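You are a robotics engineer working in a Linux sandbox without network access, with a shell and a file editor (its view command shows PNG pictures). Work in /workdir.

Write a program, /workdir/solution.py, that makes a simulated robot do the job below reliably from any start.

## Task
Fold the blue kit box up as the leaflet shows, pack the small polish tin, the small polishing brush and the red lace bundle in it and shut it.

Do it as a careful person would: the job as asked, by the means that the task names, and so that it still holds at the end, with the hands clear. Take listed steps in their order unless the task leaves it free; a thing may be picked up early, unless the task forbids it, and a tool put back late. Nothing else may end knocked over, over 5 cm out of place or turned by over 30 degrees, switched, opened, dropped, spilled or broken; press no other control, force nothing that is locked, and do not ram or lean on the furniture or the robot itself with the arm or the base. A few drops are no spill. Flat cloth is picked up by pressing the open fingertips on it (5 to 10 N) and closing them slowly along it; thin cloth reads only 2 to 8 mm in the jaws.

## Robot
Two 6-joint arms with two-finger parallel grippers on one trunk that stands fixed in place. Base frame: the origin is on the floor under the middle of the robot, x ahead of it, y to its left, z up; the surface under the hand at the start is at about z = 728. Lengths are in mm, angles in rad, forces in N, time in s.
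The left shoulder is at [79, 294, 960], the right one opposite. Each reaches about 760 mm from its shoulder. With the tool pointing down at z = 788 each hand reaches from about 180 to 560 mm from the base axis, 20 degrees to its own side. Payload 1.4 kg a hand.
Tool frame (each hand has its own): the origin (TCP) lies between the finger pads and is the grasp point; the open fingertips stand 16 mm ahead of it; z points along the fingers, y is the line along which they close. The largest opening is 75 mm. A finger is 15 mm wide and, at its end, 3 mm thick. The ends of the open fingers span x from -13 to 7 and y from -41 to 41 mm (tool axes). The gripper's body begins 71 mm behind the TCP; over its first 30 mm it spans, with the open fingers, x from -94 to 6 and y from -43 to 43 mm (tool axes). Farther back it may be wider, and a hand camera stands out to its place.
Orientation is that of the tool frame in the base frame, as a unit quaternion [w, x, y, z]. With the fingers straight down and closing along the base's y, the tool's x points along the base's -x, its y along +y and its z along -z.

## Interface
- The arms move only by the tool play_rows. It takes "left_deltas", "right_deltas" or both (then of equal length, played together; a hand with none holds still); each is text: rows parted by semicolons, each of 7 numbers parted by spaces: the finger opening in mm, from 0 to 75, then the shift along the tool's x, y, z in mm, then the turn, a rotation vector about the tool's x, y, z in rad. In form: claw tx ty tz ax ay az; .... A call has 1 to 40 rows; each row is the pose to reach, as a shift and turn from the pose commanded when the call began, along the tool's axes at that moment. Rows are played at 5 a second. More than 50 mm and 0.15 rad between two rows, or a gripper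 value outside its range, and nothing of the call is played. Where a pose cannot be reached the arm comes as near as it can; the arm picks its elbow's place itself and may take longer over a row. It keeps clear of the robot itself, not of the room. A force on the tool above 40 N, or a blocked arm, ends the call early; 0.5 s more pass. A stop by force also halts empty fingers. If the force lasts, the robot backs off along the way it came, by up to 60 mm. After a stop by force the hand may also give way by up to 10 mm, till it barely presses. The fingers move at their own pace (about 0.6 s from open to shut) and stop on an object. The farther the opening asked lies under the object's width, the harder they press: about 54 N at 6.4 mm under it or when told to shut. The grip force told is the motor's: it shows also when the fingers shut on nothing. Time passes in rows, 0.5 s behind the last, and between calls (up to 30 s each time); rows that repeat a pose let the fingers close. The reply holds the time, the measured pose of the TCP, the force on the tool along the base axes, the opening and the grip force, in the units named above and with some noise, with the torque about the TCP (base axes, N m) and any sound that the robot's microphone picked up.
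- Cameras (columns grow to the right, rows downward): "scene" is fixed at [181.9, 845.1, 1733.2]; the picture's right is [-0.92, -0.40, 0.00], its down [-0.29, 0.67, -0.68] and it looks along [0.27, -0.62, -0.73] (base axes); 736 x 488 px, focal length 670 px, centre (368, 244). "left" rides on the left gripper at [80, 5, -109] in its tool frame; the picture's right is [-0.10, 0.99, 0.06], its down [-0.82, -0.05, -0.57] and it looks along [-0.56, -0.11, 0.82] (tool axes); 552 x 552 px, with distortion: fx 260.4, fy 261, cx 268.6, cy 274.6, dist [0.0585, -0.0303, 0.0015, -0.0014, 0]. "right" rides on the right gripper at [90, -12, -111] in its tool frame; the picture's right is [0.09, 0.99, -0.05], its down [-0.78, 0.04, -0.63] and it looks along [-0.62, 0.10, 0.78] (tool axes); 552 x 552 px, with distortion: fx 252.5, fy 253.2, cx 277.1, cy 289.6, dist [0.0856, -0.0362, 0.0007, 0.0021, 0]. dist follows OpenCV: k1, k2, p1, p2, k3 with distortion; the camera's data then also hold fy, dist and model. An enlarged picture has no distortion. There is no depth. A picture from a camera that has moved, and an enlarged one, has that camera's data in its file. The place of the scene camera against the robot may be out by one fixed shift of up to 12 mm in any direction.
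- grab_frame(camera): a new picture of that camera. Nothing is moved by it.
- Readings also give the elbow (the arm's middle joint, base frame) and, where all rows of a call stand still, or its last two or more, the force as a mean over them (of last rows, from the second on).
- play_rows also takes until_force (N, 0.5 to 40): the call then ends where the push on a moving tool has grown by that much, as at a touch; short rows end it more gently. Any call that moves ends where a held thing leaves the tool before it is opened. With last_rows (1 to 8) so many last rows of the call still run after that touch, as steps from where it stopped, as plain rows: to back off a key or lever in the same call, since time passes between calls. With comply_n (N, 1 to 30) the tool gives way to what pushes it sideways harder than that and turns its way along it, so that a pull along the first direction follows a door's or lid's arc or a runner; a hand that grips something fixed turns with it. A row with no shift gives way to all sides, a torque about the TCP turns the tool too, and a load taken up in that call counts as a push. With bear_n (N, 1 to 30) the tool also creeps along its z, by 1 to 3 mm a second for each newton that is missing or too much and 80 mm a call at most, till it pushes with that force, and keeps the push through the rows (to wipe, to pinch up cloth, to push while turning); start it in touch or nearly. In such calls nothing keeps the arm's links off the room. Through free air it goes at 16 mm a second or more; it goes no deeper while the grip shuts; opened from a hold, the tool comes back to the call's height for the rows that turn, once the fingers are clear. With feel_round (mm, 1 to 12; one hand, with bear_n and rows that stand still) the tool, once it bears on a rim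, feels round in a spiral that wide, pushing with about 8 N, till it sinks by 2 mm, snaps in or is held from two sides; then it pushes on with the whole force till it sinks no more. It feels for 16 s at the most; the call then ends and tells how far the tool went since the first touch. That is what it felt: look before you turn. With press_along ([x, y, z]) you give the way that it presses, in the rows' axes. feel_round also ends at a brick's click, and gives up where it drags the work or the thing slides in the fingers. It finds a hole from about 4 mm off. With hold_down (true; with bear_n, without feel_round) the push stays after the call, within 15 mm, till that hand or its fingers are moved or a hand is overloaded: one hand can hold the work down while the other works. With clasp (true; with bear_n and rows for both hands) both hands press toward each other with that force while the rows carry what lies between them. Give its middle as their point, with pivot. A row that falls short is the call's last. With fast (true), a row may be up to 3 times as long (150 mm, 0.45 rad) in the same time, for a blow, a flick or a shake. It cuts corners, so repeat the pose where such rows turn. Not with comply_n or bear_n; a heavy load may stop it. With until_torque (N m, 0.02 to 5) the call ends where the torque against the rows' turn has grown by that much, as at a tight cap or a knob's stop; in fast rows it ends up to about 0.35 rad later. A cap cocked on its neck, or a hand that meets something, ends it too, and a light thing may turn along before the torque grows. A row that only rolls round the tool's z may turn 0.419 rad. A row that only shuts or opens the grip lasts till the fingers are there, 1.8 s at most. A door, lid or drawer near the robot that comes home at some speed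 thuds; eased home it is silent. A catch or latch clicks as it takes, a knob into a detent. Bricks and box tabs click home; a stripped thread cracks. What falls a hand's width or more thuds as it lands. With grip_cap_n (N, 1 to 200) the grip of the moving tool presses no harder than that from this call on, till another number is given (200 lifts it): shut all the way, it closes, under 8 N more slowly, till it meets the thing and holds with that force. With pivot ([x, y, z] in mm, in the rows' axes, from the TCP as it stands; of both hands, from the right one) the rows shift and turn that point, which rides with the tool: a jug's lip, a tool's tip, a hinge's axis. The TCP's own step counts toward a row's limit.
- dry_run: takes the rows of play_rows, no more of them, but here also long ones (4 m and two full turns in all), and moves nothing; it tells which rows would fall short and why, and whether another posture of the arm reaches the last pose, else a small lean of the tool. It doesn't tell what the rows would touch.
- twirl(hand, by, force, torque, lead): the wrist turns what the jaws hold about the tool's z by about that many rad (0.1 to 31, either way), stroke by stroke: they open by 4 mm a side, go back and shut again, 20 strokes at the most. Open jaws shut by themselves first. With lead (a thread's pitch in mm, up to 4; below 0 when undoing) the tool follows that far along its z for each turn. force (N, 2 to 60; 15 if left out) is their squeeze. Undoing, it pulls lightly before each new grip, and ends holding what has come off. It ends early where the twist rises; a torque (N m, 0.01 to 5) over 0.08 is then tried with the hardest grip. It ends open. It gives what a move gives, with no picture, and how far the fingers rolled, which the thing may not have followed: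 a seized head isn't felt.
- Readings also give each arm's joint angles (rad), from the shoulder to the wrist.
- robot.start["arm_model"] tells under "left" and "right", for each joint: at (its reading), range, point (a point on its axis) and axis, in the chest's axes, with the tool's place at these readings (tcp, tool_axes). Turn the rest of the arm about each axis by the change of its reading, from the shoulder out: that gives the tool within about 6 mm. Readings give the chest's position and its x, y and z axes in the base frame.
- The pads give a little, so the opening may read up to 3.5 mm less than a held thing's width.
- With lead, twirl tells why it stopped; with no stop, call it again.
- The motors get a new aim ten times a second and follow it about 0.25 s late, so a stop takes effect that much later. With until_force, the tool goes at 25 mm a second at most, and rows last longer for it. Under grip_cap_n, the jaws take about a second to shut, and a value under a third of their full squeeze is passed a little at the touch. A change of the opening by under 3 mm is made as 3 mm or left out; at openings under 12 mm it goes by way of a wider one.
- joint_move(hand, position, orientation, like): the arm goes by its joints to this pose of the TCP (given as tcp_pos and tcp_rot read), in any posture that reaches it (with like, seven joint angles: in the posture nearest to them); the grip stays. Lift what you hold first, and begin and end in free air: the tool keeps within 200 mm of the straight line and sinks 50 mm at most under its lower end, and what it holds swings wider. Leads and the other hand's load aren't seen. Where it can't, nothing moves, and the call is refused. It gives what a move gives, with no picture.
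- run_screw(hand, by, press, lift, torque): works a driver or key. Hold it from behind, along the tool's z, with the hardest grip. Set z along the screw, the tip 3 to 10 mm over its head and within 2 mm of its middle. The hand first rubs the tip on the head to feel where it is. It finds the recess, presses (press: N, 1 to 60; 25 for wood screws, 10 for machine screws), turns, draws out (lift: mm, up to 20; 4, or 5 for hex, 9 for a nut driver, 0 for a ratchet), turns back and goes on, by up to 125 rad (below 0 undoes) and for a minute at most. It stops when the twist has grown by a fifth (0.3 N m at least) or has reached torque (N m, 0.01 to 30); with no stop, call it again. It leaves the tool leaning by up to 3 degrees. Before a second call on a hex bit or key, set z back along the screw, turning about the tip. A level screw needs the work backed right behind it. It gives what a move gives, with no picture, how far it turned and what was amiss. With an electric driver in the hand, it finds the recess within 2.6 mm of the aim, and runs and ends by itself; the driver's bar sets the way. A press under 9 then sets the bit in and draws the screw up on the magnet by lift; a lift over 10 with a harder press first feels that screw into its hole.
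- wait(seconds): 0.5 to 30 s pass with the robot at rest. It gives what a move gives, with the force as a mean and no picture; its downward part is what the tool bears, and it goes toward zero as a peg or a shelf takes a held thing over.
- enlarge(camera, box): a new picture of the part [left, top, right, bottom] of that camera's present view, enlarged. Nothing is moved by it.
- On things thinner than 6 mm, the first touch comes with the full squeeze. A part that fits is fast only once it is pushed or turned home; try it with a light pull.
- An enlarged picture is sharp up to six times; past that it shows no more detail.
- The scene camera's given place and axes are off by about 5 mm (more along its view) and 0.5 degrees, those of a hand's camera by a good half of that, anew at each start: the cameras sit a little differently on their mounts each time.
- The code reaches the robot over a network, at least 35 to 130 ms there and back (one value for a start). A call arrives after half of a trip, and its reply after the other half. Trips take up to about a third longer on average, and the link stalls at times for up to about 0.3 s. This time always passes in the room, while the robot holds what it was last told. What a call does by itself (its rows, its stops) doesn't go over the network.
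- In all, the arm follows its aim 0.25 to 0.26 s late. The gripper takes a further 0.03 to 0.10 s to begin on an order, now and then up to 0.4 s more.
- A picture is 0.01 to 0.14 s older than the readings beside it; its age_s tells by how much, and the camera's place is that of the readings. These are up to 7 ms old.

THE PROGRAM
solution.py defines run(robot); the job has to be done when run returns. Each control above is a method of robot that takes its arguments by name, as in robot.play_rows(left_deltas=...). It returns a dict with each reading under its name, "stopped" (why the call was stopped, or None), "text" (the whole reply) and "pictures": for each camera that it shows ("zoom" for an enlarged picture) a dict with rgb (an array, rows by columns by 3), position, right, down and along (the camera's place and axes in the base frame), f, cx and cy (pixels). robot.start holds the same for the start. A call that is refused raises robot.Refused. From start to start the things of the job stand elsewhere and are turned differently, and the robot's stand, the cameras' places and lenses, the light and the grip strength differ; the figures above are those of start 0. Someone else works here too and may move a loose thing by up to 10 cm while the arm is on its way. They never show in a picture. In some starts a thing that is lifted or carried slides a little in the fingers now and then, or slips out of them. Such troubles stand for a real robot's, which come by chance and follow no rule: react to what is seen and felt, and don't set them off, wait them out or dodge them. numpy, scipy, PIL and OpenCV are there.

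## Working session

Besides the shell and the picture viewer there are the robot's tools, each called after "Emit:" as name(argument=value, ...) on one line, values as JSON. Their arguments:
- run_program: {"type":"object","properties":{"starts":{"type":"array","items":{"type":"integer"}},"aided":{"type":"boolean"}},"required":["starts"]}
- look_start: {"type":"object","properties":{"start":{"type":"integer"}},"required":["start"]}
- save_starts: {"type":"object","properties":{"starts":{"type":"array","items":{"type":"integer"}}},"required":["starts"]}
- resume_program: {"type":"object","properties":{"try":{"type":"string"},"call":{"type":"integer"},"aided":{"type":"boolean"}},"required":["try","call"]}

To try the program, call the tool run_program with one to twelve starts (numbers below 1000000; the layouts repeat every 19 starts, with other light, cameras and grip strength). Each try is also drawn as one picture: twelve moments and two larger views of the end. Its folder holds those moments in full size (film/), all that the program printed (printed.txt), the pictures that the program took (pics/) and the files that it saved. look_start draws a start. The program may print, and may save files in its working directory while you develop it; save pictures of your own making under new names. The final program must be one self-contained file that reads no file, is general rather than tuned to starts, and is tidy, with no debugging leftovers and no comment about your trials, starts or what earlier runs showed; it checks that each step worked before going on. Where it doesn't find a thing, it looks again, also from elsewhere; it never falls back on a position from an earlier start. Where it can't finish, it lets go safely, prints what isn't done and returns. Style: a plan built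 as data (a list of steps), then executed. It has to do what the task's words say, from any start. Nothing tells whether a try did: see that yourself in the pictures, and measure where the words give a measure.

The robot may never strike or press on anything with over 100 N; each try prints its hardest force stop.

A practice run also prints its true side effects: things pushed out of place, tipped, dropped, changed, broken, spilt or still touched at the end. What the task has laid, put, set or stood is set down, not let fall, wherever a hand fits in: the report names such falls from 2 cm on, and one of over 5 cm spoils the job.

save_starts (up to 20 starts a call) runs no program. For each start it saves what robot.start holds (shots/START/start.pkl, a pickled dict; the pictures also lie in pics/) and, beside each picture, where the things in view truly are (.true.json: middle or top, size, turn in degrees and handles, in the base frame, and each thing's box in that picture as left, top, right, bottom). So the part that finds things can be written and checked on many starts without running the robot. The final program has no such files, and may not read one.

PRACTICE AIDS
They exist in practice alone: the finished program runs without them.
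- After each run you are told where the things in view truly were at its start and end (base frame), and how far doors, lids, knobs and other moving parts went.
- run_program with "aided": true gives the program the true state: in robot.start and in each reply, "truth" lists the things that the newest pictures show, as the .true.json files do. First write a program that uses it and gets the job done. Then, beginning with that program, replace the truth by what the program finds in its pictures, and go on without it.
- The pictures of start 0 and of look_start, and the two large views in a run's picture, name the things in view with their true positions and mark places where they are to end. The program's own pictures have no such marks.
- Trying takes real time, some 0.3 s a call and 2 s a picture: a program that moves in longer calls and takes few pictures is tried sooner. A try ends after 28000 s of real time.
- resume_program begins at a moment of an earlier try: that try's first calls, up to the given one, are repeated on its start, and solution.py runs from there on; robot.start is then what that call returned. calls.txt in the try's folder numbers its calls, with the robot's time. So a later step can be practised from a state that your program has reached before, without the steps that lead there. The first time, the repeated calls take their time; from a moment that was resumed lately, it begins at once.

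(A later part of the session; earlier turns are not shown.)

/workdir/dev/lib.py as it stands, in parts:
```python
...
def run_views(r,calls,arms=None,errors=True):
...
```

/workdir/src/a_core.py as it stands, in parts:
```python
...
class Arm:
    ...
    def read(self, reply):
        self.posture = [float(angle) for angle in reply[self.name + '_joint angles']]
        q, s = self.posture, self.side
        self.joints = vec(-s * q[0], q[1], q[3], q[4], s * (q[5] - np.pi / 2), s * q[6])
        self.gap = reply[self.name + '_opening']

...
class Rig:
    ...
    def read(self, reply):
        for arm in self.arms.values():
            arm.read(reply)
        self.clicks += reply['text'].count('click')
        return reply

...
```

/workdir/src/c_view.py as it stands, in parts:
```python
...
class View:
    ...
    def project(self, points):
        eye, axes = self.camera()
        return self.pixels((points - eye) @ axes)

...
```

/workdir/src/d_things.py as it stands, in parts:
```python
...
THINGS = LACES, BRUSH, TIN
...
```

```bash
cd /workdir; cat src/h_fold.py src/i_shut.py
```

```text
# ------------------------------------------------------------------ folding

def pry_side(job, hand):
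    """Presses the backs of the fingers on the side's cut edge and raises it, so that it stays ajar."""
    def on_edge(angle, inward, upward, out=45):
        return pose(SIDE_HINGE.at(angle, out - .35 * inward, -1.5), aim(-angle / 2), 0,
                    SIDE_HINGE.axes(angle) @ (-inward, upward, 0), FINGER_BACK)

    for _ in range(4):
        job.move({hand: [on_edge(0, 0, 0, 53).shifted(12 * Z), on_edge(0, 0, 0, 52), on_edge(0, 0, -3, 50)]}, step=5)
        job.move({hand: [on_edge(0, 4, -3), on_edge(0, 11.5, -4)]}, step=4, hold=2)
        job.move({hand: [on_edge(angle, 11.5, min(.26 * angle, 5.5)) for angle in (0, 14, 28, 42)]}, step=30, turn=.14, hold=0)
        if np.linalg.norm(job.arms[hand].lag()) < 15:
            job.rig.wait(1.5)
            job.move({hand: [on_edge(30, 7, 2.5), on_edge(18, 2, 0), on_edge(18, 0, 0, 55)]}, step=5)
            return
        job.move({hand: [on_edge(42, 0, 0), on_edge(42, 0, 0, 75)]})


def fold_side(job, hand):
    """Pries the side ajar, wedges a finger under it and folds it well past upright, since it springs back."""
    def wedge(point, force=(0, 0, 0), lean=45):
        return pose(point, aim(lean), 30, force, (0, -15, 0))

    def folding(angle, out, ahead=0, force=0):
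        return pose(SIDE_HINGE.at(angle, out, ahead), aim(np.clip(170 - angle, 15, 45)), 0,
                    SIDE_HINGE.axes(angle)[:, 1] * force, FINGER_BACK)

    helper = OTHER[hand]
    job.travel({helper: pose((46, 0, 20), aim(33, 0, 90), 20), hand: pose((150, 0, 25), aim())})
    job.hold_down(helper, 30)
    if job.box.angles[hand + ' side'] < 10:
        pry_side(job, hand)
    job.move({hand: [wedge((150, 0, 40), lean=20), wedge((150, 0, 8))]}, turn=.12)
    job.move({hand: [wedge((148, 0, 2), (0, 0, -.5)), wedge((130, 0, 2), (-1, 0, -.5))]}, step=5)
    push = Push(job, hand)
    for angle in 12, 30, 50, 70, 90:
        axes = SIDE_HINGE.axes(angle)
        push.to(wedge(SIDE_HINGE.at(angle, 33, -1.5), 5 * axes[:, 1]), (-2, -1, -1), (2, 14, 1), axes)
    job.move({hand: [wedge((112, 0, 32), (-1, 0, 0)), wedge((128, 0, 22)), wedge((150, 0, 25)),
                     pose((145, 0, 18), aim(45)), pose((130, 0, 18), aim(45))]}, step=8)
    push = Push(job, hand)
    for angle in 45, 70, 90, 110, 128, 138, 149, 149, 149, 149, 149:
        push.to(folding(angle, 36, -1.5, angle / 35 if angle < 130 else 9), (-2, -1, -1), (2, 12, 1), SIDE_HINGE.axes(angle))
    job.rig.wait(5)
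    job.move({hand: [folding(angle, 38) for angle in range(136, 60, -12)]}, step=5)
    job.ease_off(helper)


def fold_ear(job, hand, end):
    """Sweeps an ear in over the floor, pushing low down so that the side stays upright."""
    way = 1 if end == 'back' else -1
    hinge, helper = Hinge((96.5, 63.2 * way, 0), Z * way, Y * way), OTHER[hand]

    def on_ear(angle, out, height, force=1, facing=None):
        facing = angle if facing is None else facing
        axes = aim(np.interp(facing, (50, 110), (30, 15)), 0, np.clip(90 + way * (facing - 90), 10, 100 if way > 0 else 130))
        return pose(hinge.at(angle, out) + height * Z, axes, 0, force * hinge.axes(angle)[:, 1])

    job.travel({helper: pose((45, 0, 20), aim(26)), hand: pose((125, 106 * way, 12), on_ear(0, 0, 0).axes)}, 70)
    job.hold_down(helper, 20)
    for part in ([(-15, 45, 12), (10, 45, 12), (35, 45, 12)], [(55, 43, 14)], [(75, 40, 18)], [(95, 37, 22)],
                 [(115, 37, 22), (136, 38, 20)]):
        job.move({hand: [on_ear(*spot) for spot in part]}, step=6)
    job.rig.wait(3)
    job.move({hand: [on_ear(angle, 42, 20, 0, 136) for angle in (115, 90, 70, 50)]}, step=8)
    job.ease_off(helper)


def grip_sides(job, grip):
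    """Takes a side wall in each hand."""
    job.travel(both(replace(grip.shifted(42 * Z), gap=36)))
    job.move(both([replace(grip, gap=36)]), step=10)
    job.move(both([grip]), hold=4)
    job.expect_card(HANDS)


def release_sides(job, grip):
    job.move(both([replace(grip, gap=30)]), hold=3)
    job.move(both([replace(grip.shifted(42 * Z), gap=30)]))


def carry_tray(job, name):
    """Lifts the tray a little by its sides and sets it on a station."""
    job.station, station, grip = name, job.stations[name], pose((98, 0, 22), aim(12, -90))
    if job.box.is_near(station, 10, 4):
        return
    grip_sides(job, grip)
    job.move(both([grip.shifted(3 * Z)]))
    job.box = Box((*station.origin[:2], job.box.origin[2]), station.yaw, job.box.angles)
    job.move(both([grip.shifted(3 * Z), grip]), step=8, turn=.04, hold=3)
    release_sides(job, grip)
    job.look({})


def rock(job, hinge, grips):
    """Rocks the tray over a crease, so that the table bends the panel beyond it; takes the first grip that is easy."""
    def strain(grip):
        return sum(arm.strain(placed(job.box, hand, goal)) for hand, arm in job.arms.items()
                   for goal in (grip, grip.shifted(42 * Z), hinge.swing(grip, -46)))

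    grip = min(grips, key=strain)
    grip_sides(job, grip)
    job.move(both([replace(hinge.swing(grip, -angle), force=-min(angle / 8, 3) * Z) for angle in np.linspace(0, 46, 6)]))
    job.rig.wait(3)
    job.move(both([hinge.swing(grip, -angle) for angle in np.linspace(46, 0, 7)]))
    release_sides(job, grip)


def start_front_wall(job):
    rock(job, FRONT_HINGE, [pose((98, -20, 20), aim(lean, 90)) for lean in (15, 18, 12, 21, 9)])


def start_back_wall(job):
    rock(job, BACK_HINGE, [pose((98, -12, 20), aim(lean, -90)) for lean in range(37, 18, -3)])


ROLLING = aim(20, 0, 90)
ROLL_AT = 28.0                              # where along the front wall it is rolled
ASTRIDE = pose((ROLL_AT, -63, 12), ROLLING, 2)


def roll_front_wall(job, hand, curled):
    """Raises the front wall and rolls its inner wall over the ears, down to the floor."""
    def on_inner_wall(wall, curl, out):
        top = FRONT_HINGE.at(wall, 45, 0, -ROLL_AT) + 7 * FRONT_HINGE.axes(wall + min(90, .6 * curl))[:, 0]
        return top + FRONT_HINGE.axes(wall + curl) @ (out, -2.5, 0)

    def raising(wall):
        way, gap = FRONT_HINGE.axes(wall)[:, 1], 30 * (wall > 60)
        if curled > 55:
            return pose(FRONT_HINGE.at(wall, 34, -1.5, -ROLL_AT), rot(X, 22) @ ROLLING, 60, 4 * way, (0, 30, 0))
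        return pose(on_inner_wall(wall, curled, 41) - (0, 2, 13), ROLLING, gap, 3 * way, (0, -gap / 2, 0))

    helper, holding, rest = OTHER[hand], pose((43, 5, CARD), aim(27, 0, 15), 0, -30 * Z), job.box.angles['front wall']
    job.travel({helper: holding.shifted(17 * Z), hand: raising(rest).shifted(vec(0, -10, -2))}, 70)
    job.hold_down(helper, 30)
    for angles in (22, 35, 50), (65, 80), (95,):
        push = Push(job, hand)
        for angle in np.maximum(angles, rest):
            push.to(raising(angle), (-2, -1, -1), (2, 7, 1), FRONT_HINGE.axes(angle))
    for curl in range(30, 166, 15):
        if curl > curled:
            point, way = on_inner_wall(90, curl, 31), FRONT_HINGE.axes(90 + curl)[:, 1]
            gap = min(56, point[1] + 84)
            job.move({hand: [pose(point, ROLLING, gap, 7 * way, (0, -gap / 2, 0))],
                      helper: [replace(holding, force=holding.force - 4 * max(way[1], 0) * Y)]}, step=6)
            if np.linalg.norm(job.arms[hand].lag()) > 22:
                raise Failed('the inner wall does not roll over')
    job.move({hand: [ASTRIDE]}, hold=5)
    job.ease_off(helper)


def lock_front_wall(job, hand):
    """Squeezes the rolled wall with one hand and presses on it with the other, till both tabs have clicked."""
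    helper, on_top, arm = OTHER[hand], pose((60, -60, 48), aim(32)), job.arms[hand]
    curled = job.box.angles['wall top'] + job.box.angles['inner wall']
    if curled < 150 or job.box.angles['front wall'] < 75:
        job.rig.clicks = 0
        roll_front_wall(job, hand, min(curled, 115))
    else:
        job.travel({hand: replace(ASTRIDE, gap=56), helper: on_top.shifted(17 * Z)}, 70)
    for press in 30, 32, 34:
        job.move({hand: [ASTRIDE]}, hold=5)
        for _ in range(3):
            if arm.gap > 9.3:
                job.move({hand: [ASTRIDE.shifted(4 * Z), replace(ASTRIDE, force=-1.5 * Z), ASTRIDE]}, hold=5)
        if arm.gap < 7:
            raise Failed('the rolled wall is not between the fingers')
        job.follow(hand, ASTRIDE)
        job.travel({helper: on_top}, 65)
        job.move({helper: [replace(on_top, force=-press * Z)]}, hold=5)
        job.rig.move({hand: [replace(arm.goal, gap=44)]}, hold=4)
        job.ease_off(helper)
        if job.rig.clicks >= 2:
            break
    job.rig.move({hand: [arm.goal.shifted(58 * Z)]})
    if job.rig.clicks < 2:
        raise Failed('the tabs have not clicked home')


def start_wings(job):
    """Takes a lid wing in each hand and turns them up, one after the other."""
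    def on_wing(angle, gap=0, off=(0, 0, 0)):
        return BACK_HINGE.swing(pose(WING_HINGE.at(angle, 20) + off - 2 * Y, aim(90 - angle) @ rot(Y, -12), gap), slope)

    slope = job.box.angles['back wall']
    job.travel(both(on_wing(35, 50, (25, 0, -8))))
    job.move(both([on_wing(35, 50, (-8, 0, -12))]), step=10)
    job.move(both([on_wing(35, 30, (-3, 0, -9)), on_wing(35, 15, (0, 0, -4)), on_wing(35)]), hold=4)
    job.expect_card(HANDS)
    for right, left in ((60, 80, 105), (35, 35, 35)), ((85, 65, 55, 55), (55, 75, 90, 105)):
        job.move({RIGHT: [*map(on_wing, right)], LEFT: [*map(on_wing, left)]}, hold=6)
    job.move({RIGHT: [on_wing(57)], LEFT: [on_wing(80), on_wing(57)]})
    job.move(both([on_wing(57, 14)]), hold=3)
    job.move(both([on_wing(57, 14, (22, 0, 34))]))


def fold_wing(job, hand):
    """Presses the lid on the table and folds a wing almost flat on it; it springs back to upright."""
    def facing(angle):
        return rot(X, 22) @ aim(np.clip(170 - angle, 20, 52))

    helper, holding, slope = OTHER[hand], aim(42, -30, 90), job.box.angles['back wall']
    way_down = [pose(BACK_HINGE.at(angle, 70, off, 25), holding) for angle, off in ((slope, 15), (slope / 2, 1.5), (0, 1.5))]
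    job.travel({helper: way_down[0], hand: pose((144, 180, 50), facing(0))})
    job.move({helper: way_down[1:]}, step=6)
    job.hold_down(helper, 16)
    job.move({hand: [pose((135, 180, 15), facing(0)), pose((118, 180, 15), facing(0))]}, step=8, hold=2)
    push, reached = Push(job, hand), 50
    for _ in range(16):
        angle = min(reached + 20, 153)
        axes, force = WING_HINGE.axes(angle), (angle - 45) / 16
        push.to(pose(WING_HINGE.at(angle, 27.5, .37 * force - 1.5), facing(angle), 0, force * axes[:, 1], FINGER_BACK),
                (-1, 0, 0), (1, force + 8, 0), axes, hold=2)
        x, _, z = job.where(hand, FINGER_BACK) - WING_HINGE.at(angle, 0, .37 * force - 1.5)
        reached = np.degrees(np.arctan2(z, x)) % 360
        if reached > 148:
            break
    job.rig.wait(3)
    job.move({hand: [pose(WING_HINGE.at(angle, 30), facing(angle)) for angle in range(150, 50, -15)]}, step=5)
    job.move({hand: [pose((144, 180, 40), facing(0))]})
    job.move({helper: way_down[::-1]}, step=6)


def on_lid(back, lid, goal):
    """A goal told from the lid's crease as if the lid stood upright, at these angles of back wall and lid."""
    turn = rot(X, back + lid - 90)
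    return Goal(BACK_HINGE.at(back, 45) + turn @ goal.tip, turn @ goal.axes, goal.gap, turn @ goal.force)


def raise_back_and_fold_flap(job, hand):
    """Forks the flap, swings back wall and lid upright, then grips the flap and turns it in."""
    def forking(angle):
        return rot(Z, np.interp(angle, (20, 80), (-25, 0))) @ aim(55, 0, np.interp(angle, (20, 90), (10, 90)))

    def under_flap(angle, along, force=0):
        return pose(BACK_HINGE.at(angle, 186, -1.5, along), forking(angle), 50, force * BACK_HINGE.axes(angle)[:, 1], (0, -25, 0))

    def on_flap(back, lid, flap, gap=0):
        return on_lid(back, lid, pose((30, 0, 123) + 14 * rot(X, flap) @ Z, rot(X, flap) @ forking(90), gap))

    helper, low = OTHER[hand], job.box.angles['back wall'] - 6.5
    job.travel({helper: pose((45, -22, 20), aim(28, -40, 70)), hand: under_flap(low, 140)}, 100)
    job.hold_down(helper, 24)
    job.move({hand: [under_flap(low, 64)]}, step=10)
    job.move({hand: [under_flap(angle, np.interp(angle, (35, 80), (60, 30)), 1.5) for angle in np.linspace(low + 11, 96, 6)]})
    job.move({hand: [on_lid(90, 8, pose((30, -12, 137), forking(90), 26)), on_flap(90, 8, 0)]}, hold=6)
    job.expect_card([hand])
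    job.move({hand: [on_flap(75, 0, 40), on_flap(60, 0, 80), on_flap(42, 0, 116)]}, hold=2)
    job.rig.wait(2.5)
    job.move({hand: [on_flap(47, 0, 66)]})
    job.move({hand: [on_flap(47, 0, 66, 16)]}, hold=3)
    job.move({hand: [on_flap(47, 0, 66, 16).drawn_back(100)]})
    job.ease_off(helper)


# ----------------------------------------------------------------- shutting

FAR_TIP, NEAR_TIP = (4, -20, 0), (4, 20, 0)
WALL_GRIP = pose((79, -63.2, 41.5), aim(57, 0, 90), 2)
LID_HINGE = Hinge((0, 72, 48), -X, -Y)


def lower_lid(job, hand):
    """One hand holds the front wall while the other swings the lid over, till the wings are in."""
    def behind_lid(back, lid, off=0, force=(0, 0, 0), aside=0):
        back, lid = np.maximum((back, lid), np.minimum(rest, (88, 68)))
        total = back + lid
        toward = np.interp(total, (50, 90), (-20, 0))
        spot = on_lid(back, lid, pose((np.interp(total, (50, 85), (55, 0)) + aside, 2 + off, 98), UPRIGHT)).tip
        return pose(spot, aim(55, toward, toward + np.interp(total, (90, 136, 158), (0, 40, 64))), 40, force, FAR_TIP)

    helper, rest = OTHER[hand], (job.box.angles['back wall'], job.box.angles['lid'])
    job.travel({helper: replace(WALL_GRIP.shifted(22 * Z), gap=28), hand: behind_lid(*rest, 28, aside=75)}, 100)
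    job.move({helper: [replace(WALL_GRIP, gap=28)]}, step=10, hold=3)
    job.move({helper: [WALL_GRIP]}, hold=4)
    job.expect_card([helper], 3 * CARD)
    job.move({hand: [behind_lid(*rest, 28)], helper: [replace(WALL_GRIP, force=-8 * Z)]}, step=10)
    push = BracedPush(job, hand)
    job.move({hand: [behind_lid(55, 8, 14, (0, -.7, .3)), behind_lid(70, 10, 5, (0, -1.2, 0))]}, step=10, hold=2)
    job.move({hand: [behind_lid(85, 13, 0, (0, -1.7, 0))]}, step=10, hold=2)
    for lid, y, z in (26, -1.7, -.7), (39, -1.4, -1.5), (50, -1, -2), (60, -.7, -2.2), (68, -.5, -2.2):
        for _ in range(2):
            push.to(behind_lid(88, lid, 0, (0, y, z)), (-1, -3, -4), (1, 0, 1))


def rolled(by):
    """The hand lies along the lid; rolling it takes the near finger down in front of the flap."""
    return rot(X, np.interp(by, (0, 30), (0, 18))) @ aim(55, 0, np.interp(by, (-22, 0, 30), (64, 90, 105)))


def backing(point, force=(0, 0, 0)):
    return pose(point, aim(20), 70, force, (4, -35, 0))


def hold_lid_ajar(job, hand, out):
    """The far finger keeps the lid where the wings are in and the flap still clears the wall."""
    push = BracedPush(job, hand)
    for by in -8, 4, 4:
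        push.to(pose(LID_HINGE.at(21.5, out), rolled(by), 40, -1.8 * Z, FAR_TIP), (-.5, -1, -5), (.5, .5, 1))


def tuck_flap(job, hand):
    """The near finger pushes the flap over the wall, then takes it down; tells whether it got behind the wall."""
    def push_to(y, z, inward, downward):
        by = np.interp(z, (55, 66, 73, 82), (28, 25, 21, 10))
        push.to(pose((0, y, z), rolled(by), 40, (0, inward, -downward), NEAR_TIP), (-1.5, 0, -7), (.5, 12, 0))
        return job.where(hand, NEAR_TIP)[1:]

    push = BracedPush(job, hand)
    for stage in (-56, 82, 1, 1), (-53, 81, 2, .8), (-47, 78, 4, .6), (-47, 77, 4, .6):
        y, z = push_to(*stage)
    for _ in range(5):
        if y < -48:
            y, z = push_to(-44, 75, 5.2, .6)
    for _ in range(14):
        if y > -53 and z > 53:
            y, z = push_to(-45, max(z - 6, 48), 5, 1.6)
    return y > -53 and z < 56


def press_lid(job, hand):
    """Tells whether the lid went all the way down."""
    spot, push = job.where(hand, FAR_TIP), BracedPush(job, hand)
    for by in 20, 0, -15:
        push.go(pose(spot, rolled(by), 44, -2 * Z, FAR_TIP))
    for z in 60, 54, 54, 50, 50, 50:
        push.to(pose((0, spot[1] - 3, z), rolled(-15), 44, -2 * Z, FAR_TIP), (-.5, -.3, -6), (.5, .5, 0))
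    job.rig.wait(4)
    return job.where(hand, FAR_TIP)[2] < 54


def shut_lid(job, hand):
    """One hand works the lid and its flap; once the wings are in, the other one backs the box up."""
    helper, opened = OTHER[hand], replace(WALL_GRIP, gap=20)
    lower_lid(job, hand)
    out = np.linalg.norm((job.where(hand, FAR_TIP) - LID_HINGE.point)[1:])
    hold_lid_ajar(job, hand, out)
    job.move({helper: [WALL_GRIP, opened]}, hold=2)
    job.move({helper: [opened.shifted(vec(25, 0, 20)), pose((140, -50, 75), opened.axes, 20), pose((135, 85, 70), aim(30, 0, 30), 50),
                       backing((35, 84, 50)), backing((35, 80, 8))]}, turn=.12)
    job.move({helper: [backing((35, 75, 2)), backing((35, 75, 0), -8 * Z)]}, step=5)
    for _ in range(3):
        with suppress(Slipped):
            hold_lid_ajar(job, hand, out)
            if tuck_flap(job, hand) and press_lid(job, hand):
                break
    else:
        raise Failed('the flap does not go in')
    job.ease_off(hand)
    job.move({helper: [backing((35, 75, 0)), backing((35, 88, 10)), backing((60, 90, 90))]})
```

```bash
cd /workdir; cat dev/hook.py dev/lib.py dev/mk.py dev/ed.py dev/lg.sh dev/f.sh dev/t13.py
```

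```text
# ---- dev hook
import pickle,base64,io,types,sys,time
np.set_printoptions(precision=1,suppress=True,linewidth=200)
SHORT=lambda n:''.join(w[0] for w in n.split())
TNAME=lambda c:'blue kit box '+c.replace('wing','lid wing').replace('flap','lid flap')
NAMES={'polish tin':'small polish tin','polishing brush':'small polishing brush','lace bundle':'red lace bundle'}
class D: pass
def L(*a): print(*a,file=D.log,flush=True)
def print(*a,_p=print,**k):
    _p(*a,**k)
    if 'file' not in k: L(*a)
class Count:
    def __init__(s,r): s.r=r; s.n=0; s.start=r.start; s.Refused=r.Refused; s.truth={}; s.note(r.start); s.clock=0
    def note(s,r):
        s.seen={t['name']:t for t in r.get('truth') or []}; s.truth.update(s.seen); s.clock=r.get('clock',s.__dict__.get('clock'))
        for l in r.get('text','').split('\n'):
            if 'heard' in l or 'stopped' in l or 'out of reach' in l: L('  >>',l[:260])
        return r
    def __getattr__(s,k):
        def f(**kw): s.n+=1; return s.note(getattr(s.r,k)(**kw))
        return f
class P(pickle.Pickler):
    def persistent_id(s,o):
        if isinstance(o,Count): return 'robot'
        if isinstance(o,(type,types.FunctionType)) and globals().get(o.__name__) is o: return o.__name__
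        if isinstance(o,Thing): return [k for k in ('TIN','BRUSH','LACES') if globals()[k] is o][0]
class U(pickle.Unpickler):
    def persistent_load(s,k): return D.robot if k=='robot' else globals()[k]
def dumps(o):
    import zlib
    f=io.BytesIO(); P(f,4).dump(o); return zlib.compress(f.getvalue())
def true_box(job):
    T=D.robot.truth; b=T.get('blue kit box')
    if not b: return None
    yaw=b['yaw']; ax=D.robot.seen.get('blue kit box front wall',{}).get('axis')
    if ax: yaw+=wrap(np.degrees(np.arctan2(ax[1],ax[0]))+180-yaw)
    return Box((*b['centre'][:2],b['foot_top_z'][0]),yaw,{c:T.get(TNAME(c),{}).get('now',0) for c in CREASES})
def compare(job,tag=''):
    t=true_box(job); b=job.box
    if b is None: return
    if t is None: return L('  fit',tag,b.origin,'%.1f'%b.yaw,' '.join('%s=%.0f'%(SHORT(c),b.angles[c]) for c in CREASES if abs(b.angles[c])>2))
    L('  fit',tag,t.origin,'%.1f'%t.yaw,'err',b.origin-t.origin,'%.1f'%wrap(b.yaw-t.yaw),' '.join('%s=%.0f'%(SHORT(c),t.angles[c])+('(%+.0f)'%(b.angles[c]-t.angles[c]) if abs(b.angles[c]-t.angles[c])>2.5 else '') for c in CREASES if abs(t.angles[c])>2 or abs(b.angles[c])>2.5))
def wrapm(cls,name):
    def deco(f):
        old=getattr(cls,name); setattr(cls,name,lambda s,*a,**k:f(old,s,*a,**k))
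    return deco
@wrapm(Rig,'move')
def _(old,rig,paths,*a,**k):
    job=D.job; fr=sys._getframe(2); who=[]
    while fr and fr.f_code.co_name not in('succeeds','attempt','run'):
        if fr.f_code.co_name not in('move','go','to','<lambda>','_'): who.append(fr.f_code.co_name[:9])
        fr=fr.f_back
    fine=subdivide({h:a.goal for h,a in rig.arms.items()},paths,20,.1); B={h:[rig.arms[h].balls(g) for g in fine[h]] for h in fine}; n=len(next(iter(B.values()))); warn=''
    bc=min(body_clearance(b) for h in B for b in B[h]); ac=min(clearance(*[B[h][i] if h in B else rig.arms[h].balls(rig.arms[h].goal) for h in HANDS]) for i in range(n))
    if bc<3: warn+=' !!body%.0f'%bc
    if ac<0: warn+=' !!arms%.0f'%ac
    for h in fine:
        q=np.array([rig.arms[h].solve(g) for g in fine[h]]); ex=np.maximum(q-JOINT_HIGH,JOINT_LOW-q).max(0)
        if ex.max()>0: warn+=' !!%sJ%d+%.2f'%(h[0],ex.argmax()+1,ex.max())
    try: old(rig,paths,*a,**k)
    finally:
        s=''
        if job.box is not None:
            for h in paths:
                a=rig.arms[h]; r=lambda v:','.join('%.0f'%x for x in v)
                s+=' %s(%s lag %s%s g%.1f)'%(h[0],r(job.where(h)),r(job.local(h,a.goal.tip-a.pose()[0])),' F '+r(job.local(h,a.goal.force)) if a.goal.force.any() else '',a.gap)
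        t=true_box(job)
        if t:
            s+=''.join(' %s=%.0f'%(SHORT(c),t.angles[c]) for c in CREASES if abs(t.angles[c]-D.last.angles[c])>1.5)
            for c in CREASES:
                if abs(t.angles[c]-D.last.angles[c])>1.5: D.last.angles[c]=t.angles[c]
            if np.linalg.norm((t.origin-D.last.origin)[:2])>1.5 or abs(t.yaw-D.last.yaw)>1: s+=' box%.0f,%.0f,%.1f'%(*t.origin[:2],t.yaw); D.last.origin,D.last.yaw=t.origin,t.yaw
        L('   ',D.robot.n,who[0] if who else '',s.replace('-0,','0,').replace('-0 ','0 ')+warn)
@wrapm(View,'__init__')
def _(old,v,pic,arm,other):
    old(v,pic,arm,other); v.n=D.robot.n
    D.shots[D.robot.n]=(arm.name,{k:x for k,x in pic.items() if k!='rgb'},{a.name:(a.joints,a.sense,a.gap,a.error) for a in (arm,other)},dict(D.robot.truth),dict(D.robot.seen),D.k,D.job.box and (D.job.box.origin.copy(),D.job.box.yaw,dict(D.job.box.angles)))
    pickle.dump(D.shots,open('shots.pkl','wb'))
@wrapm(Job,'look')
def _(old,job,expected):
    D.looks[D.robot.n]=expected; pickle.dump(D.looks,open('looks.pkl','wb'))
    r=old(job,expected); compare(job,D.robot.n); t=true_box(job)
    if CHEAT and t: job.box=Box((*t.origin[:2]+job.__dict__.setdefault('off',job.box.origin[:2]-t.origin[:2]),job.box.origin[2]),t.yaw+job.__dict__.setdefault('offy',job.box.yaw-t.yaw),t.angles)
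    return r
_attempt=attempt
def attempt(job,step):
    D.job=job; D.k=k=PLAN.index(step); L('##',k,step.name,'t=%.0f'%D.robot.clock,'cpu %.0f'%time.process_time())
    if k>=STOP: raise StopIteration
    r=_attempt(job,step); compare(job,'end')
    if k==0: L('  stations',[s.origin[:2] for s in job.stations.values()],job.turning_point)
    open(f'ck{k+1}_{D.robot.n}.pkl','wb').write(dumps(job)); return r
def run(robot):
    import zlib
    D.log=open('log.txt','w'); D.robot=robot=Count(robot); D.last=Box((0,0,0),0); D.shots={}; D.looks={}; k=0
    if STATE: job=U(io.BytesIO(zlib.decompress(base64.b64decode(STATE)))).load(); robot.n,k=STATE_AT
    else: job=Job(robot)
    if not hasattr(job,'station'): job.station=None if k<5 else 'sides' if k<12 else 'front' if k<17 else 'lid'
    try: execute(job,PLAN[k:])
    except StopIteration: pass
    L('## end t=%.0f'%robot.clock,'calls',robot.n)
_find_thing=find_thing
def find_thing(thing,views,grid,z,*a):
    p=_find_thing(thing,views,grid,z,*a); t=D.robot.truth.get(NAMES[thing.name])
    L('  find',thing.name,len(views),p and (p.at[:2],int(p.heading)),t and (t['centre'],t['yaw']),p and t and (p.at-t['centre'])[:2]); return p
"""offline: all of src/ in one namespace + helpers"""
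import glob,pickle,json,time,sys
for f in sorted(glob.glob('/workdir/src/[a-y]_*.py')): exec(compile(open(f).read(),f,'exec'))
from util import sheet
np.set_printoptions(precision=1,suppress=True,linewidth=200)
STARTS=sorted(int(p.split('/')[-1]) for p in glob.glob('/workdir/shots/*'))
def truth(n):
    out={}
    for m in [k for k in STARTS if k%19==n%19 and k!=n]+[n]:
        for f in glob.glob(f'/workdir/shots/{m}/pics/*.true.json'):
            T=json.load(open(f)); T=T if isinstance(T,list) else T.get('things',T); out.update({t['name']:t for t in T})
    return out
def start_views(n):
    s=pickle.load(open(f'/workdir/shots/{n}/start.pkl','rb')); arms={h:Arm(h,s) for h in HANDS}
    return arms,[View(s['pictures'][h],arms[h],arms[OTHER[h]]) for h in HANDS]
def draw(box,v,gain=1.0):
    im=np.clip(v.rgb*gain*(.6+.4*v.free[...,None])+(1-v.free[...,None])*[25,0,0],0,255).astype(np.uint8)
    p,o,_=box.edges(v); px=v.project(p); met=v.find_edges(px,o,2)[1]
    for q,m in zip(np.rint(px).astype(int),met): im[q[1],q[0]]=(0,255,0) if m else (255,0,0)
    return im
def start_fit(n):
    arms,views=start_views(n)
    box=match_silhouette(Box((420,0,728),0),views,300,range(0,360,6))[0]
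    S={v:match_silhouette(box,[v],60,range(-12,13,3)) for v in views}
    good={v:s[0] for v,s in S.items() if s[1]>9000}
    fit=Fit(box,list(good),[300,300,8,60]+[.01]*14,{a:np.diag(ERROR_SPREAD**2) for a in arms.values()})
    fit.pull_to(good); fit.follow_edges((16,12,8,5,3,3)); return arms,views,box
def true_in(box,n,name):
    T=truth(n); b=T['blue kit box']; t=T[name]; d=box.yaw-b['yaw']
    return box.origin+rot(Z,d)@(vec(*t['centre'])-b['centre'])*[1,1,0]+Z*t['size'][2],t['yaw']+d
NAMES={'tin':'small polish tin','brush':'small polishing brush','laces':'red lace bundle'}
def survey(n,run='051'):
    s=pickle.load(open(f'/workdir/shots/{n}/start.pkl','rb')); arms={h:Arm(h,s) for h in HANDS}; views=[]
    for h,pic,st in pickle.load(open(f'/workdir/runs/{run}_start{n}/survey.pkl','rb')):
        for k,a in arms.items(): a.joints,a.sense,a.gap=st[k]
        views.append(View(pic,arms[h],arms[OTHER[h]]))
    box=match_silhouette(Box((420,0,728),0),views,300,range(0,360,6))[0]
    S={v:match_silhouette(box,[v],60,range(-12,13,3)) for v in views}
    good={v:s[0] for v,s in S.items() if s[1]>9000}
    fit=Fit(box,list(good),[300,300,8,60]+[.01]*14,{a:np.diag(ERROR_SPREAD**2) for a in arms.values()})
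    fit.pull_to(good); fit.follow_edges((16,12,8,5,3,3)); return arms,views,box
SURV=(97,100,106,113,117,129,130)
from PIL import Image
import io,zlib
def rundir(r):
    r,_,n=str(r).partition('.'); return glob.glob(f'/workdir/runs/{int(r):03d}_*'+(f'start{n}' if n else ''))[0]
def run_shots(r): return pickle.load(open(rundir(r)+'/shots.pkl','rb'))
S0=pickle.load(open('/workdir/shots/0/start.pkl','rb'))
def run_views(r,calls,arms=None,errors=True):
    S=run_shots(r); arms=arms or {h:Arm(h,S0) for h in HANDS}; out=[]; F=sorted(glob.glob(rundir(r)+'/pics/*.png'),key=lambda f:int(f.split('/')[-1].split('_')[0]))
    for n in calls:
        h,pic,st,T,seen,k,box=S[n]
        for g,a in arms.items():
            a.joints,a.sense,a.gap,e=st[g]
            if errors: a.error=e
        f=[f for f in F if f.endswith(h+'.png') and np.abs(vec(*json.load(open(f[:-4]+'.json'))['position'])-pic['position']).max()<.051]
        f=min(f,key=lambda f:abs(int(f.split('/')[-1].split('_')[0])-n))
        v=View(dict(pic,rgb=np.array(Image.open(f).convert('RGB'))),arms[h],arms[OTHER[h]]); v.T,v.seen,v.box,v.n,v.file=T,seen,box and Box(*box),n,f; out.append(v)
    return arms,out
def step_calls(r,k): return [n for n,s in run_shots(r).items() if s[5]==k]
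class U(pickle.Unpickler):
    def persistent_load(s,k): return None if k=='robot' else globals()[k]
def ck(r,k): return U(io.BytesIO(zlib.decompress(open(glob.glob(f'{rundir(r)}/ck{k}_*.pkl')[0],'rb').read()))).load()
from scipy.spatial import ConvexHull
def finger_room(g,angles,zmin=10):
    """box-frame goal (right hand) -> least distance of raised card rims to the fingers"""
    b=Box((0,0,0),0,{**dict.fromkeys(CREASES,0),**angles}); P=np.concatenate([PANELS[n].rim@R.T+s for n,(R,s) in b.frames().items()]); P=(P[P[:,2]>zmin]-g.tip)@g.axes
    f=[(5,-1,1),(5,4,1),(-6,-1,1),(-6,4,1),(9,-2,-30),(8,14,-40),(6,-4,-80),(6,26,-80),(-60,-2,-68),(-60,24,-68)]
    return min((P@E[:,:3].T+E[:,3]).max(1).min() for s in (1,-1) for E in [ConvexHull([(x,s*(g.gap/2+y),z) for x,y,z in f]).equations])
"""mk.py [extra dev files] [@run:step] [:stop] [final] -> solution.py from src/*.py (+ hook.py unless 'final')"""
import sys,base64,glob,re
src=''.join(open(f).read() for f in sorted(glob.glob('/workdir/src/[a-z]_*.py'))); st='\nSTATE=None\n'; stop=99
for a in sys.argv[1:]:
    if a[0]=='@':
        r,k=a[1:].split(':'); r,_,n=r.partition('.'); d=glob.glob(f'/workdir/runs/{int(r):03d}_*'+(f'start{n}' if n else ''))[0]; f=glob.glob(f'{d}/ck{k}_*.pkl')[0]; n=int(re.findall(r'_(\d+)\.pkl',f)[0])
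        st=f'\nSTATE={base64.b64encode(open(f,"rb").read())!r}\nSTATE_AT=({n},{k})\n'; print('resume',d.split('/')[-1],'call',n)
    elif a[0]==':': stop=int(a[1:])
    elif a=='cheat': pass
    elif a!='final': src+=open(f'/workdir/dev/{a}.py').read()
if 'final' not in sys.argv: src+=open('/workdir/dev/hook.py').read()+st+f'STOP={stop}\nCHEAT={"cheat" in sys.argv}\n'
open('/workdir/solution.py','w').write(src); compile(src,'s','exec')
import re,os
os.chdir('/workdir')
def sub(f,a,b,n=1):
    s=open(f).read(); assert a in s,(f,a); open(f,'w').write(s.replace(a,b) if n==0 else s.replace(a,b,n))
def between(f,a,b,new):
    s=open(f).read(); i=s.index(a); j=s.index(b,i) if b else len(s); open(f,'w').write(s[:i]+new+s[j:])
A,B,C,D,E,F,G,H,I,P=['src/'+f for f in sorted(os.listdir('src')) if f.endswith('.py')]
#!/bin/bash
# lg.sh run [from [to]] : summary or detailed log of steps
r=${1%%.*}; n=; [[ $1 == *.* ]] && n=start${1##*.}
f=$(ls -d /workdir/runs/$(printf %03d $r)_*$n | head -1)/log.txt
if [ -z "$2" ]; then echo "== $f"; awk '/^##/{s=$2; next} /fit [0-9]/{ if ($0 ~ /\([+-][0-9][0-9]|\([+-][6-9]/) print s, $0; next} /fit end/{e=$0; next} /^    [0-9]/{ if ($0 ~ /!!/) {match($0,/!!.*/); print s, $1, $2, substr($0,RSTART)}; next} {print s, $0} END{print e}' $f | cut -c1-200
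else awk -v a=$2 -v b=${3:-$2} '/^##/{s=$2+0} s>=a&&s<=b&&!/fit end/' $f | cut -c1-190; fi
#!/bin/bash
# compact detailed log: f.sh run from [to]
/workdir/dev/lg.sh "$@" | sed 's/ g0.0)/)/g; s/^ *//' | cut -c1-${W:-130}
"""t13.py run call... : pictures of the look that ended at that call, with the fit drawn"""
exec(open('/workdir/dev/lib.py').read())
r=sys.argv[1]; S=run_shots(r); looks=pickle.load(open(rundir(r)+'/looks.pkl','rb')); ims=[]
for n in map(int,sys.argv[2:]):
    calls=[c for c in S if c<=n][-4:]; arms,views=run_views(r,calls); b=measure_box(views[0].box,views,looks[max(k for k in looks if k<n)]); ims.append(np.hstack([draw(b,v)[40:470] for v in views[:2]])); ims.append(np.hstack([draw(b,v)[40:470] for v in views[2:]]))
    print(support(b,views),{k:int(v) for k,v in b.angles.items()})
Image.fromarray(np.vstack(ims)).save('/workdir/pics/s.png')
```

```bash
cd /workdir/dev; ./lg.sh 68.27 | head -70; cat util.py | head -40
```

```text
== /workdir/runs/068_start27/log.txt
0   find lace bundle 12 (array([ 446., -204.]), 78) ([453.0, -207.0, 733.0], -102.0) [-7.  3.]
0   find polishing brush 12 (array([320., 320.]), 126) ([325.0, 318.0, 735.0], -53.0) [-5.  2.]
0   find polish tin 12 (array([452., 283.]), -4) ([458.0, 282.0, 734.0], 156.0) [-6.  1.]
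0   stations [array([404.,  10.]), array([406.,  10.]), array([388.,  10.])] [462.4  36. ]
1   find lace bundle 1 (array([ 446., -205.]), 78) ([453.0, -207.0, 733.0], -102.0) [-7.  2.]
15   >> heard: click, click
15   fit 284 [423.   8. 724.] -92.3 err [-6.2  1.4  3.6] 0.2 fw=89 wt=91(-6) iw=88(+7) bw=17 rs=89 rfe=90 rbe=90 ls=89 lfe=90(-3) lbe=88
16   fit 297 [394.   8. 724.] -90.0 err [-6.5  1.3  3.5] -0.2 fw=89 wt=91(-6) iw=88(+7) bw=16 rs=90 rfe=90 rbe=90 ls=90 lfe=90(-4) lbe=88
17   fit 311 [390.  10. 724.] -91.1 err [-6.3  2.3  3.5] 0.1 fw=89(-3) wt=91(-6) iw=88(+7) bw=18 f=0(-3) rs=90 rfe=90 rbe=90 rw=55 ls=90 lfe=90(-4) lbe=88 lw=54
18   fit 330 [392.  10. 724.] -91.1 err [-6.2  1.3  3.5] -0.1 fw=89 wt=91(-5) iw=88(+7) bw=17 f=0(-3) rs=90 rfe=90 rbe=90 rw=96(+6) ls=90 lfe=90(-3) lbe=88 lw=54
19   fit 349 [393.  10. 724.] -91.1 err [-5.8  2.   3.5] 0.1 fw=89 wt=91(-5) iw=88(+7) bw=17 rs=90 rfe=90 rbe=90 rw=96(+4) ls=90 lfe=90(-4) lbe=88 lw=95
20   fit 366 [394.  10. 724.] -91.1 err [-6.   1.8  3.4] 0.2 fw=89(-3) wt=91(-4) iw=88(+8) bw=41 f=64 rs=90 rfe=90 rbe=90 rw=96(+4) ls=90 lfe=90(-4) lbe=88 lw=95
21   fit 372 [394.  10. 724.] -91.1 err [-6.   1.5  3.4] 0.2 fw=89(-3) wt=91(-4) iw=88(+8) bw=41 f=64 rs=90 rfe=90 rbe=90 rw=96(+3) ls=90 lfe=90(-4) lbe=88 lw=95
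21   find polish tin 1 (array([454., 283.]), 4) ([458.0, 282.0, 734.0], 156.0) [-4.  1.]
21   fit 391 [394.  10. 724.] -91.1 err [-6.1  1.9  3.4] 0.2 fw=89(-4) wt=91(-4) iw=88(+8) bw=41 f=64 rs=90 rfe=90(-3) rbe=90 rw=96(+3) ls=90 lfe=90(-4) lbe=88 lw=95
21   find polish tin 4 (array([389.9,   6.9]), -8) ([396.0, 6.0, 737.0], 158.0) [-6.1  0.9]
22   fit 397 [394.  10. 724.] -91.1 err [-6.   1.6  3.3] 0.1 fw=89(-4) wt=91(-4) iw=88(+8) bw=41 f=64 rs=90 rfe=90(-3) rbe=90 rw=96(+3) ls=90 lfe=90(-4) lbe=88 lw=95
22   find polish tin 4 (array([390. ,   6.6]), 8) ([396.0, 6.0, 737.0], 158.0) [-6.   0.6]
22   find polishing brush 1 (array([435., 380.]), 4) ([325.0, 318.0, 735.0], -53.0) [110.  62.]
22   find polishing brush 1 (array([355., 373.]), -4) ([325.0, 318.0, 735.0], -53.0) [30. 55.]
22   find polishing brush 1 (array([317., 323.]), 126) ([325.0, 318.0, 735.0], -53.0) [-8.  5.]
22   find polishing brush 1 (array([266., 347.]), 88) ([325.0, 318.0, 735.0], -53.0) [-59.  29.]
22 pack the polishing brush: the polishing brush is not between the fingers
22   fit 420 [394.  10. 724.] -91.1 err [-6.   1.8  3.3] 0.2 fw=89(-4) wt=91(-3) iw=88(+8) bw=41 f=64 rs=90 rfe=90(-4) rbe=90 rw=96(+3) ls=90 lfe=90(-4) lbe=88 lw=95
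22   fit 426 [394.  10. 724.] -91.1 err [-6.3  1.6  3.2] 0.1 fw=89(-4) wt=91(-4) iw=88(+8) bw=41 f=64 rs=90 rfe=90 rbe=90 rw=96 ls=90 lfe=90(-4) lbe=88 lw=95
22   find polish tin 4 (array([390.7,   6.6]), 0) ([396.0, 6.0, 737.0], 158.0) [-5.3  0.6]
22   find polishing brush 1 (array([262., 337.]), 86) ([301.0, 311.0, 739.0], -95.0) [-39.  26.]
22 pack the polishing brush: the polishing brush is not between the fingers
22   fit 443 [394.  10. 724.] -91.1 err [-6.4  2.   3.2] 0.1 fw=89(-4) wt=91(-4) iw=88(+8) bw=41 f=64 rs=90 rfe=90 rbe=90 rw=96 ls=90 lfe=90(-3) lbe=88 lw=95
22   fit 449 [394.  10. 724.] -91.1 err [-6.4  1.6  3.1] 0.1 fw=89(-4) wt=91(-4) iw=88(+8) bw=41 f=64 rs=90 rfe=90 rbe=90 rw=96 ls=90 lfe=90(-3) lbe=88 lw=95
22   find polish tin 4 (array([389.6,   6.6]), 0) ([396.0, 6.0, 737.0], 158.0) [-6.4  0.6]
22   find polishing brush 1 (array([263., 335.]), 90) ([305.0, 310.0, 739.0], -97.0) [-42.  25.]
22 pack the polishing brush: the polishing brush is not between the fingers
22   fit 466 [394.  10. 724.] -91.1 err [-6.5  1.9  3. ] 0.1 fw=89(-4) wt=91(-4) iw=88(+8) bw=41 f=64 rs=90 rfe=90 rbe=90 rw=96 ls=90 lfe=90 lbe=88 lw=95
22   fit 472 [394.  10. 724.] -91.1 err [-6.3  1.7  3. ] 0.1 fw=89(-4) wt=91(-5) iw=88(+8) bw=41 f=64 rs=90 rfe=90 rbe=90 rw=96 ls=90 lfe=90(-3) lbe=88 lw=95
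22   find polish tin 4 (array([389.7,   6.7]), 0) ([396.0, 6.0, 737.0], 158.0) [-6.3  0.7]
22   find polishing brush 1 (array([262., 335.]), 90) ([305.0, 310.0, 739.0], -98.0) [-43.  25.]
22 pack the polishing brush: the polishing brush is not between the fingers
22   fit 489 [394.  10. 724.] -91.1 err [-6.4  1.9  3. ] 0.1 fw=89(-4) wt=91(-5) iw=88(+8) bw=41 f=64 rs=90 rfe=90 rbe=90 rw=96 ls=90 lfe=90 lbe=88 lw=95
22   fit 495 [394.  10. 724.] -91.1 err [-6.4  1.5  3. ] 0.1 fw=89(-5) wt=91(-5) iw=88(+8) bw=41 f=64 rs=90 rfe=90 rbe=90 rw=96 ls=90 lfe=90(-3) lbe=88 lw=95
22   find polish tin 4 (array([390.6,   6.5]), -8) ([396.0, 6.0, 737.0], 158.0) [-5.4  0.5]
22   find polishing brush 1 (array([262., 335.]), 90) ([305.0, 310.0, 739.0], -98.0) [-43.  25.]
22 pack the polishing brush: the polishing brush is not between the fingers
22   fit 512 [394.  10. 724.] -91.1 err [-6.4  1.9  3. ] 0.1 fw=89(-4) wt=91(-5) iw=88(+8) bw=41 f=64 rs=90 rfe=90 rbe=90 rw=96 ls=90 lfe=90 lbe=88 lw=95
22   fit 518 [394.  10. 724.] -91.1 err [-6.3  1.6  2.9] 0.1 fw=89(-4) wt=91(-5) iw=88(+8) bw=41 f=64 rs=90 rfe=90 rbe=90 rw=96 ls=90 lfe=90 lbe=88 lw=95
22   find polish tin 4 (array([390.7,   6.6]), 0) ([396.0, 6.0, 737.0], 158.0) [-5.3  0.6]
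22   find polishing brush 1 (array([261., 335.]), 90) ([305.0, 310.0, 739.0], -98.0) [-44.  25.]
22 pack the polishing brush: the polishing brush is not between the fingers
22   fit 535 [394.  10. 724.] -91.1 err [-6.4  1.8  2.9] 0.2 fw=89(-4) wt=91(-6) iw=88(+8) bw=41 f=64 rs=90 rfe=90 rbe=90 rw=96(+3) ls=90 lfe=90 lbe=88 lw=95
22 Not done: pack the polishing brush; pack the lace bundle; shut the lid
  fit end [394.  10. 724.] -91.1 err [-6.4  1.8  2.9] 0.2 fw=89(-4) wt=91(-6) iw=88(+8) bw=41 f=64 rs=90 rfe=90 rbe=90 rw=96(+3) ls=90 lfe=90 lbe=88 lw=95
import json, numpy as np, cv2
from PIL import Image
def load(p):
    p=p[:-4] if p.endswith('.png') else p
    d=json.load(open(p+'.json')); d['rgb']=np.array(Image.open(p+'.png').convert('RGB')); return d
def project(pic,P):
    P=np.asarray(P,float); d=P-np.array(pic['position'])
    z=d@np.array(pic['along']); x=d@np.array(pic['right'])/z; y=d@np.array(pic['down'])/z
    if pic.get('dist') is not None:
        k1,k2,p1,p2,k3=pic['dist']; r2=x*x+y*y; g=1+k1*r2+k2*r2**2+k3*r2**3
        x,y=x*g+2*p1*x*y+p2*(r2+2*x*x), y*g+p1*(r2+2*y*y)+2*p2*x*y
    return np.stack([pic['cx']+pic['f']*x,pic['cy']+pic.get('fy',pic['f'])*y],-1)
def rect(pic,c,yaw,xr,yr,s):
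    a=np.radians(yaw); ex=np.array([np.cos(a),np.sin(a),0]); ey=np.array([-np.sin(a),np.cos(a),0])
    X,Y=np.meshgrid(np.arange(xr[0],xr[1],1/s),np.arange(yr[1],yr[0],-1/s))
    uv=project(pic,np.array(c)+X[...,None]*ex+Y[...,None]*ey).astype(np.float32)
    return cv2.remap(pic['rgb'],uv[...,0]-.5,uv[...,1]-.5,cv2.INTER_CUBIC)
def sheet(files,out,cols=3,scale=1.0,crop=None):
    ims=[Image.open(f).convert('RGB') if isinstance(f,str) else Image.fromarray(f) for f in files]
    if crop: ims=[i.crop(crop) for i in ims]
    ims=[i.resize((int(i.size[0]*scale),int(i.size[1]*scale)),Image.LANCZOS) for i in ims]
    w=max(i.size[0] for i in ims);h=max(i.size[1] for i in ims)
    W=Image.new('RGB',(cols*w,h*((len(ims)+cols-1)//cols)))
    for k,i in enumerate(ims): W.paste(i,((k%cols)*w,(k//cols)*h))
    W.save(out)
```

```bash
cd /workdir/dev; cat > t18.py <<'EOF'
"""t18.py run call... : raw pictures with true thing outlines"""
exec(open('/workdir/dev/lib.py').read())
TN={'polish tin':'small polish tin','polishing brush':'small polishing brush','lace bundle':'red lace bundle'}
r=sys.argv[1]; ims=[]
for n in map(int,sys.argv[2:]):
    arms,(v,)=run_views(r,[n]); im=np.ascontiguousarray(np.array(Image.open(v.file).convert('RGB')))
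    for th in THINGS:
        t=v.T.get(TN[th.name])
        if t:
            px=v.project(np.array([t['centre']],float))[0]; cv2.circle(im,tuple(map(int,px)),2,(0,255,0),-1)
    cv2.putText(im,str(n),(5,20),0,.7,(255,255,0),2); ims.append(im)
while len(ims)%3: ims.append(ims[0]*0)
Image.fromarray(np.vstack([np.hstack(ims[i:i+3]) for i in range(0,len(ims),3)])).save('/workdir/pics/s.png')
EOF
python3 t18.py 68.27 399 401 403 405 428 451
```

```text
(no output)
```

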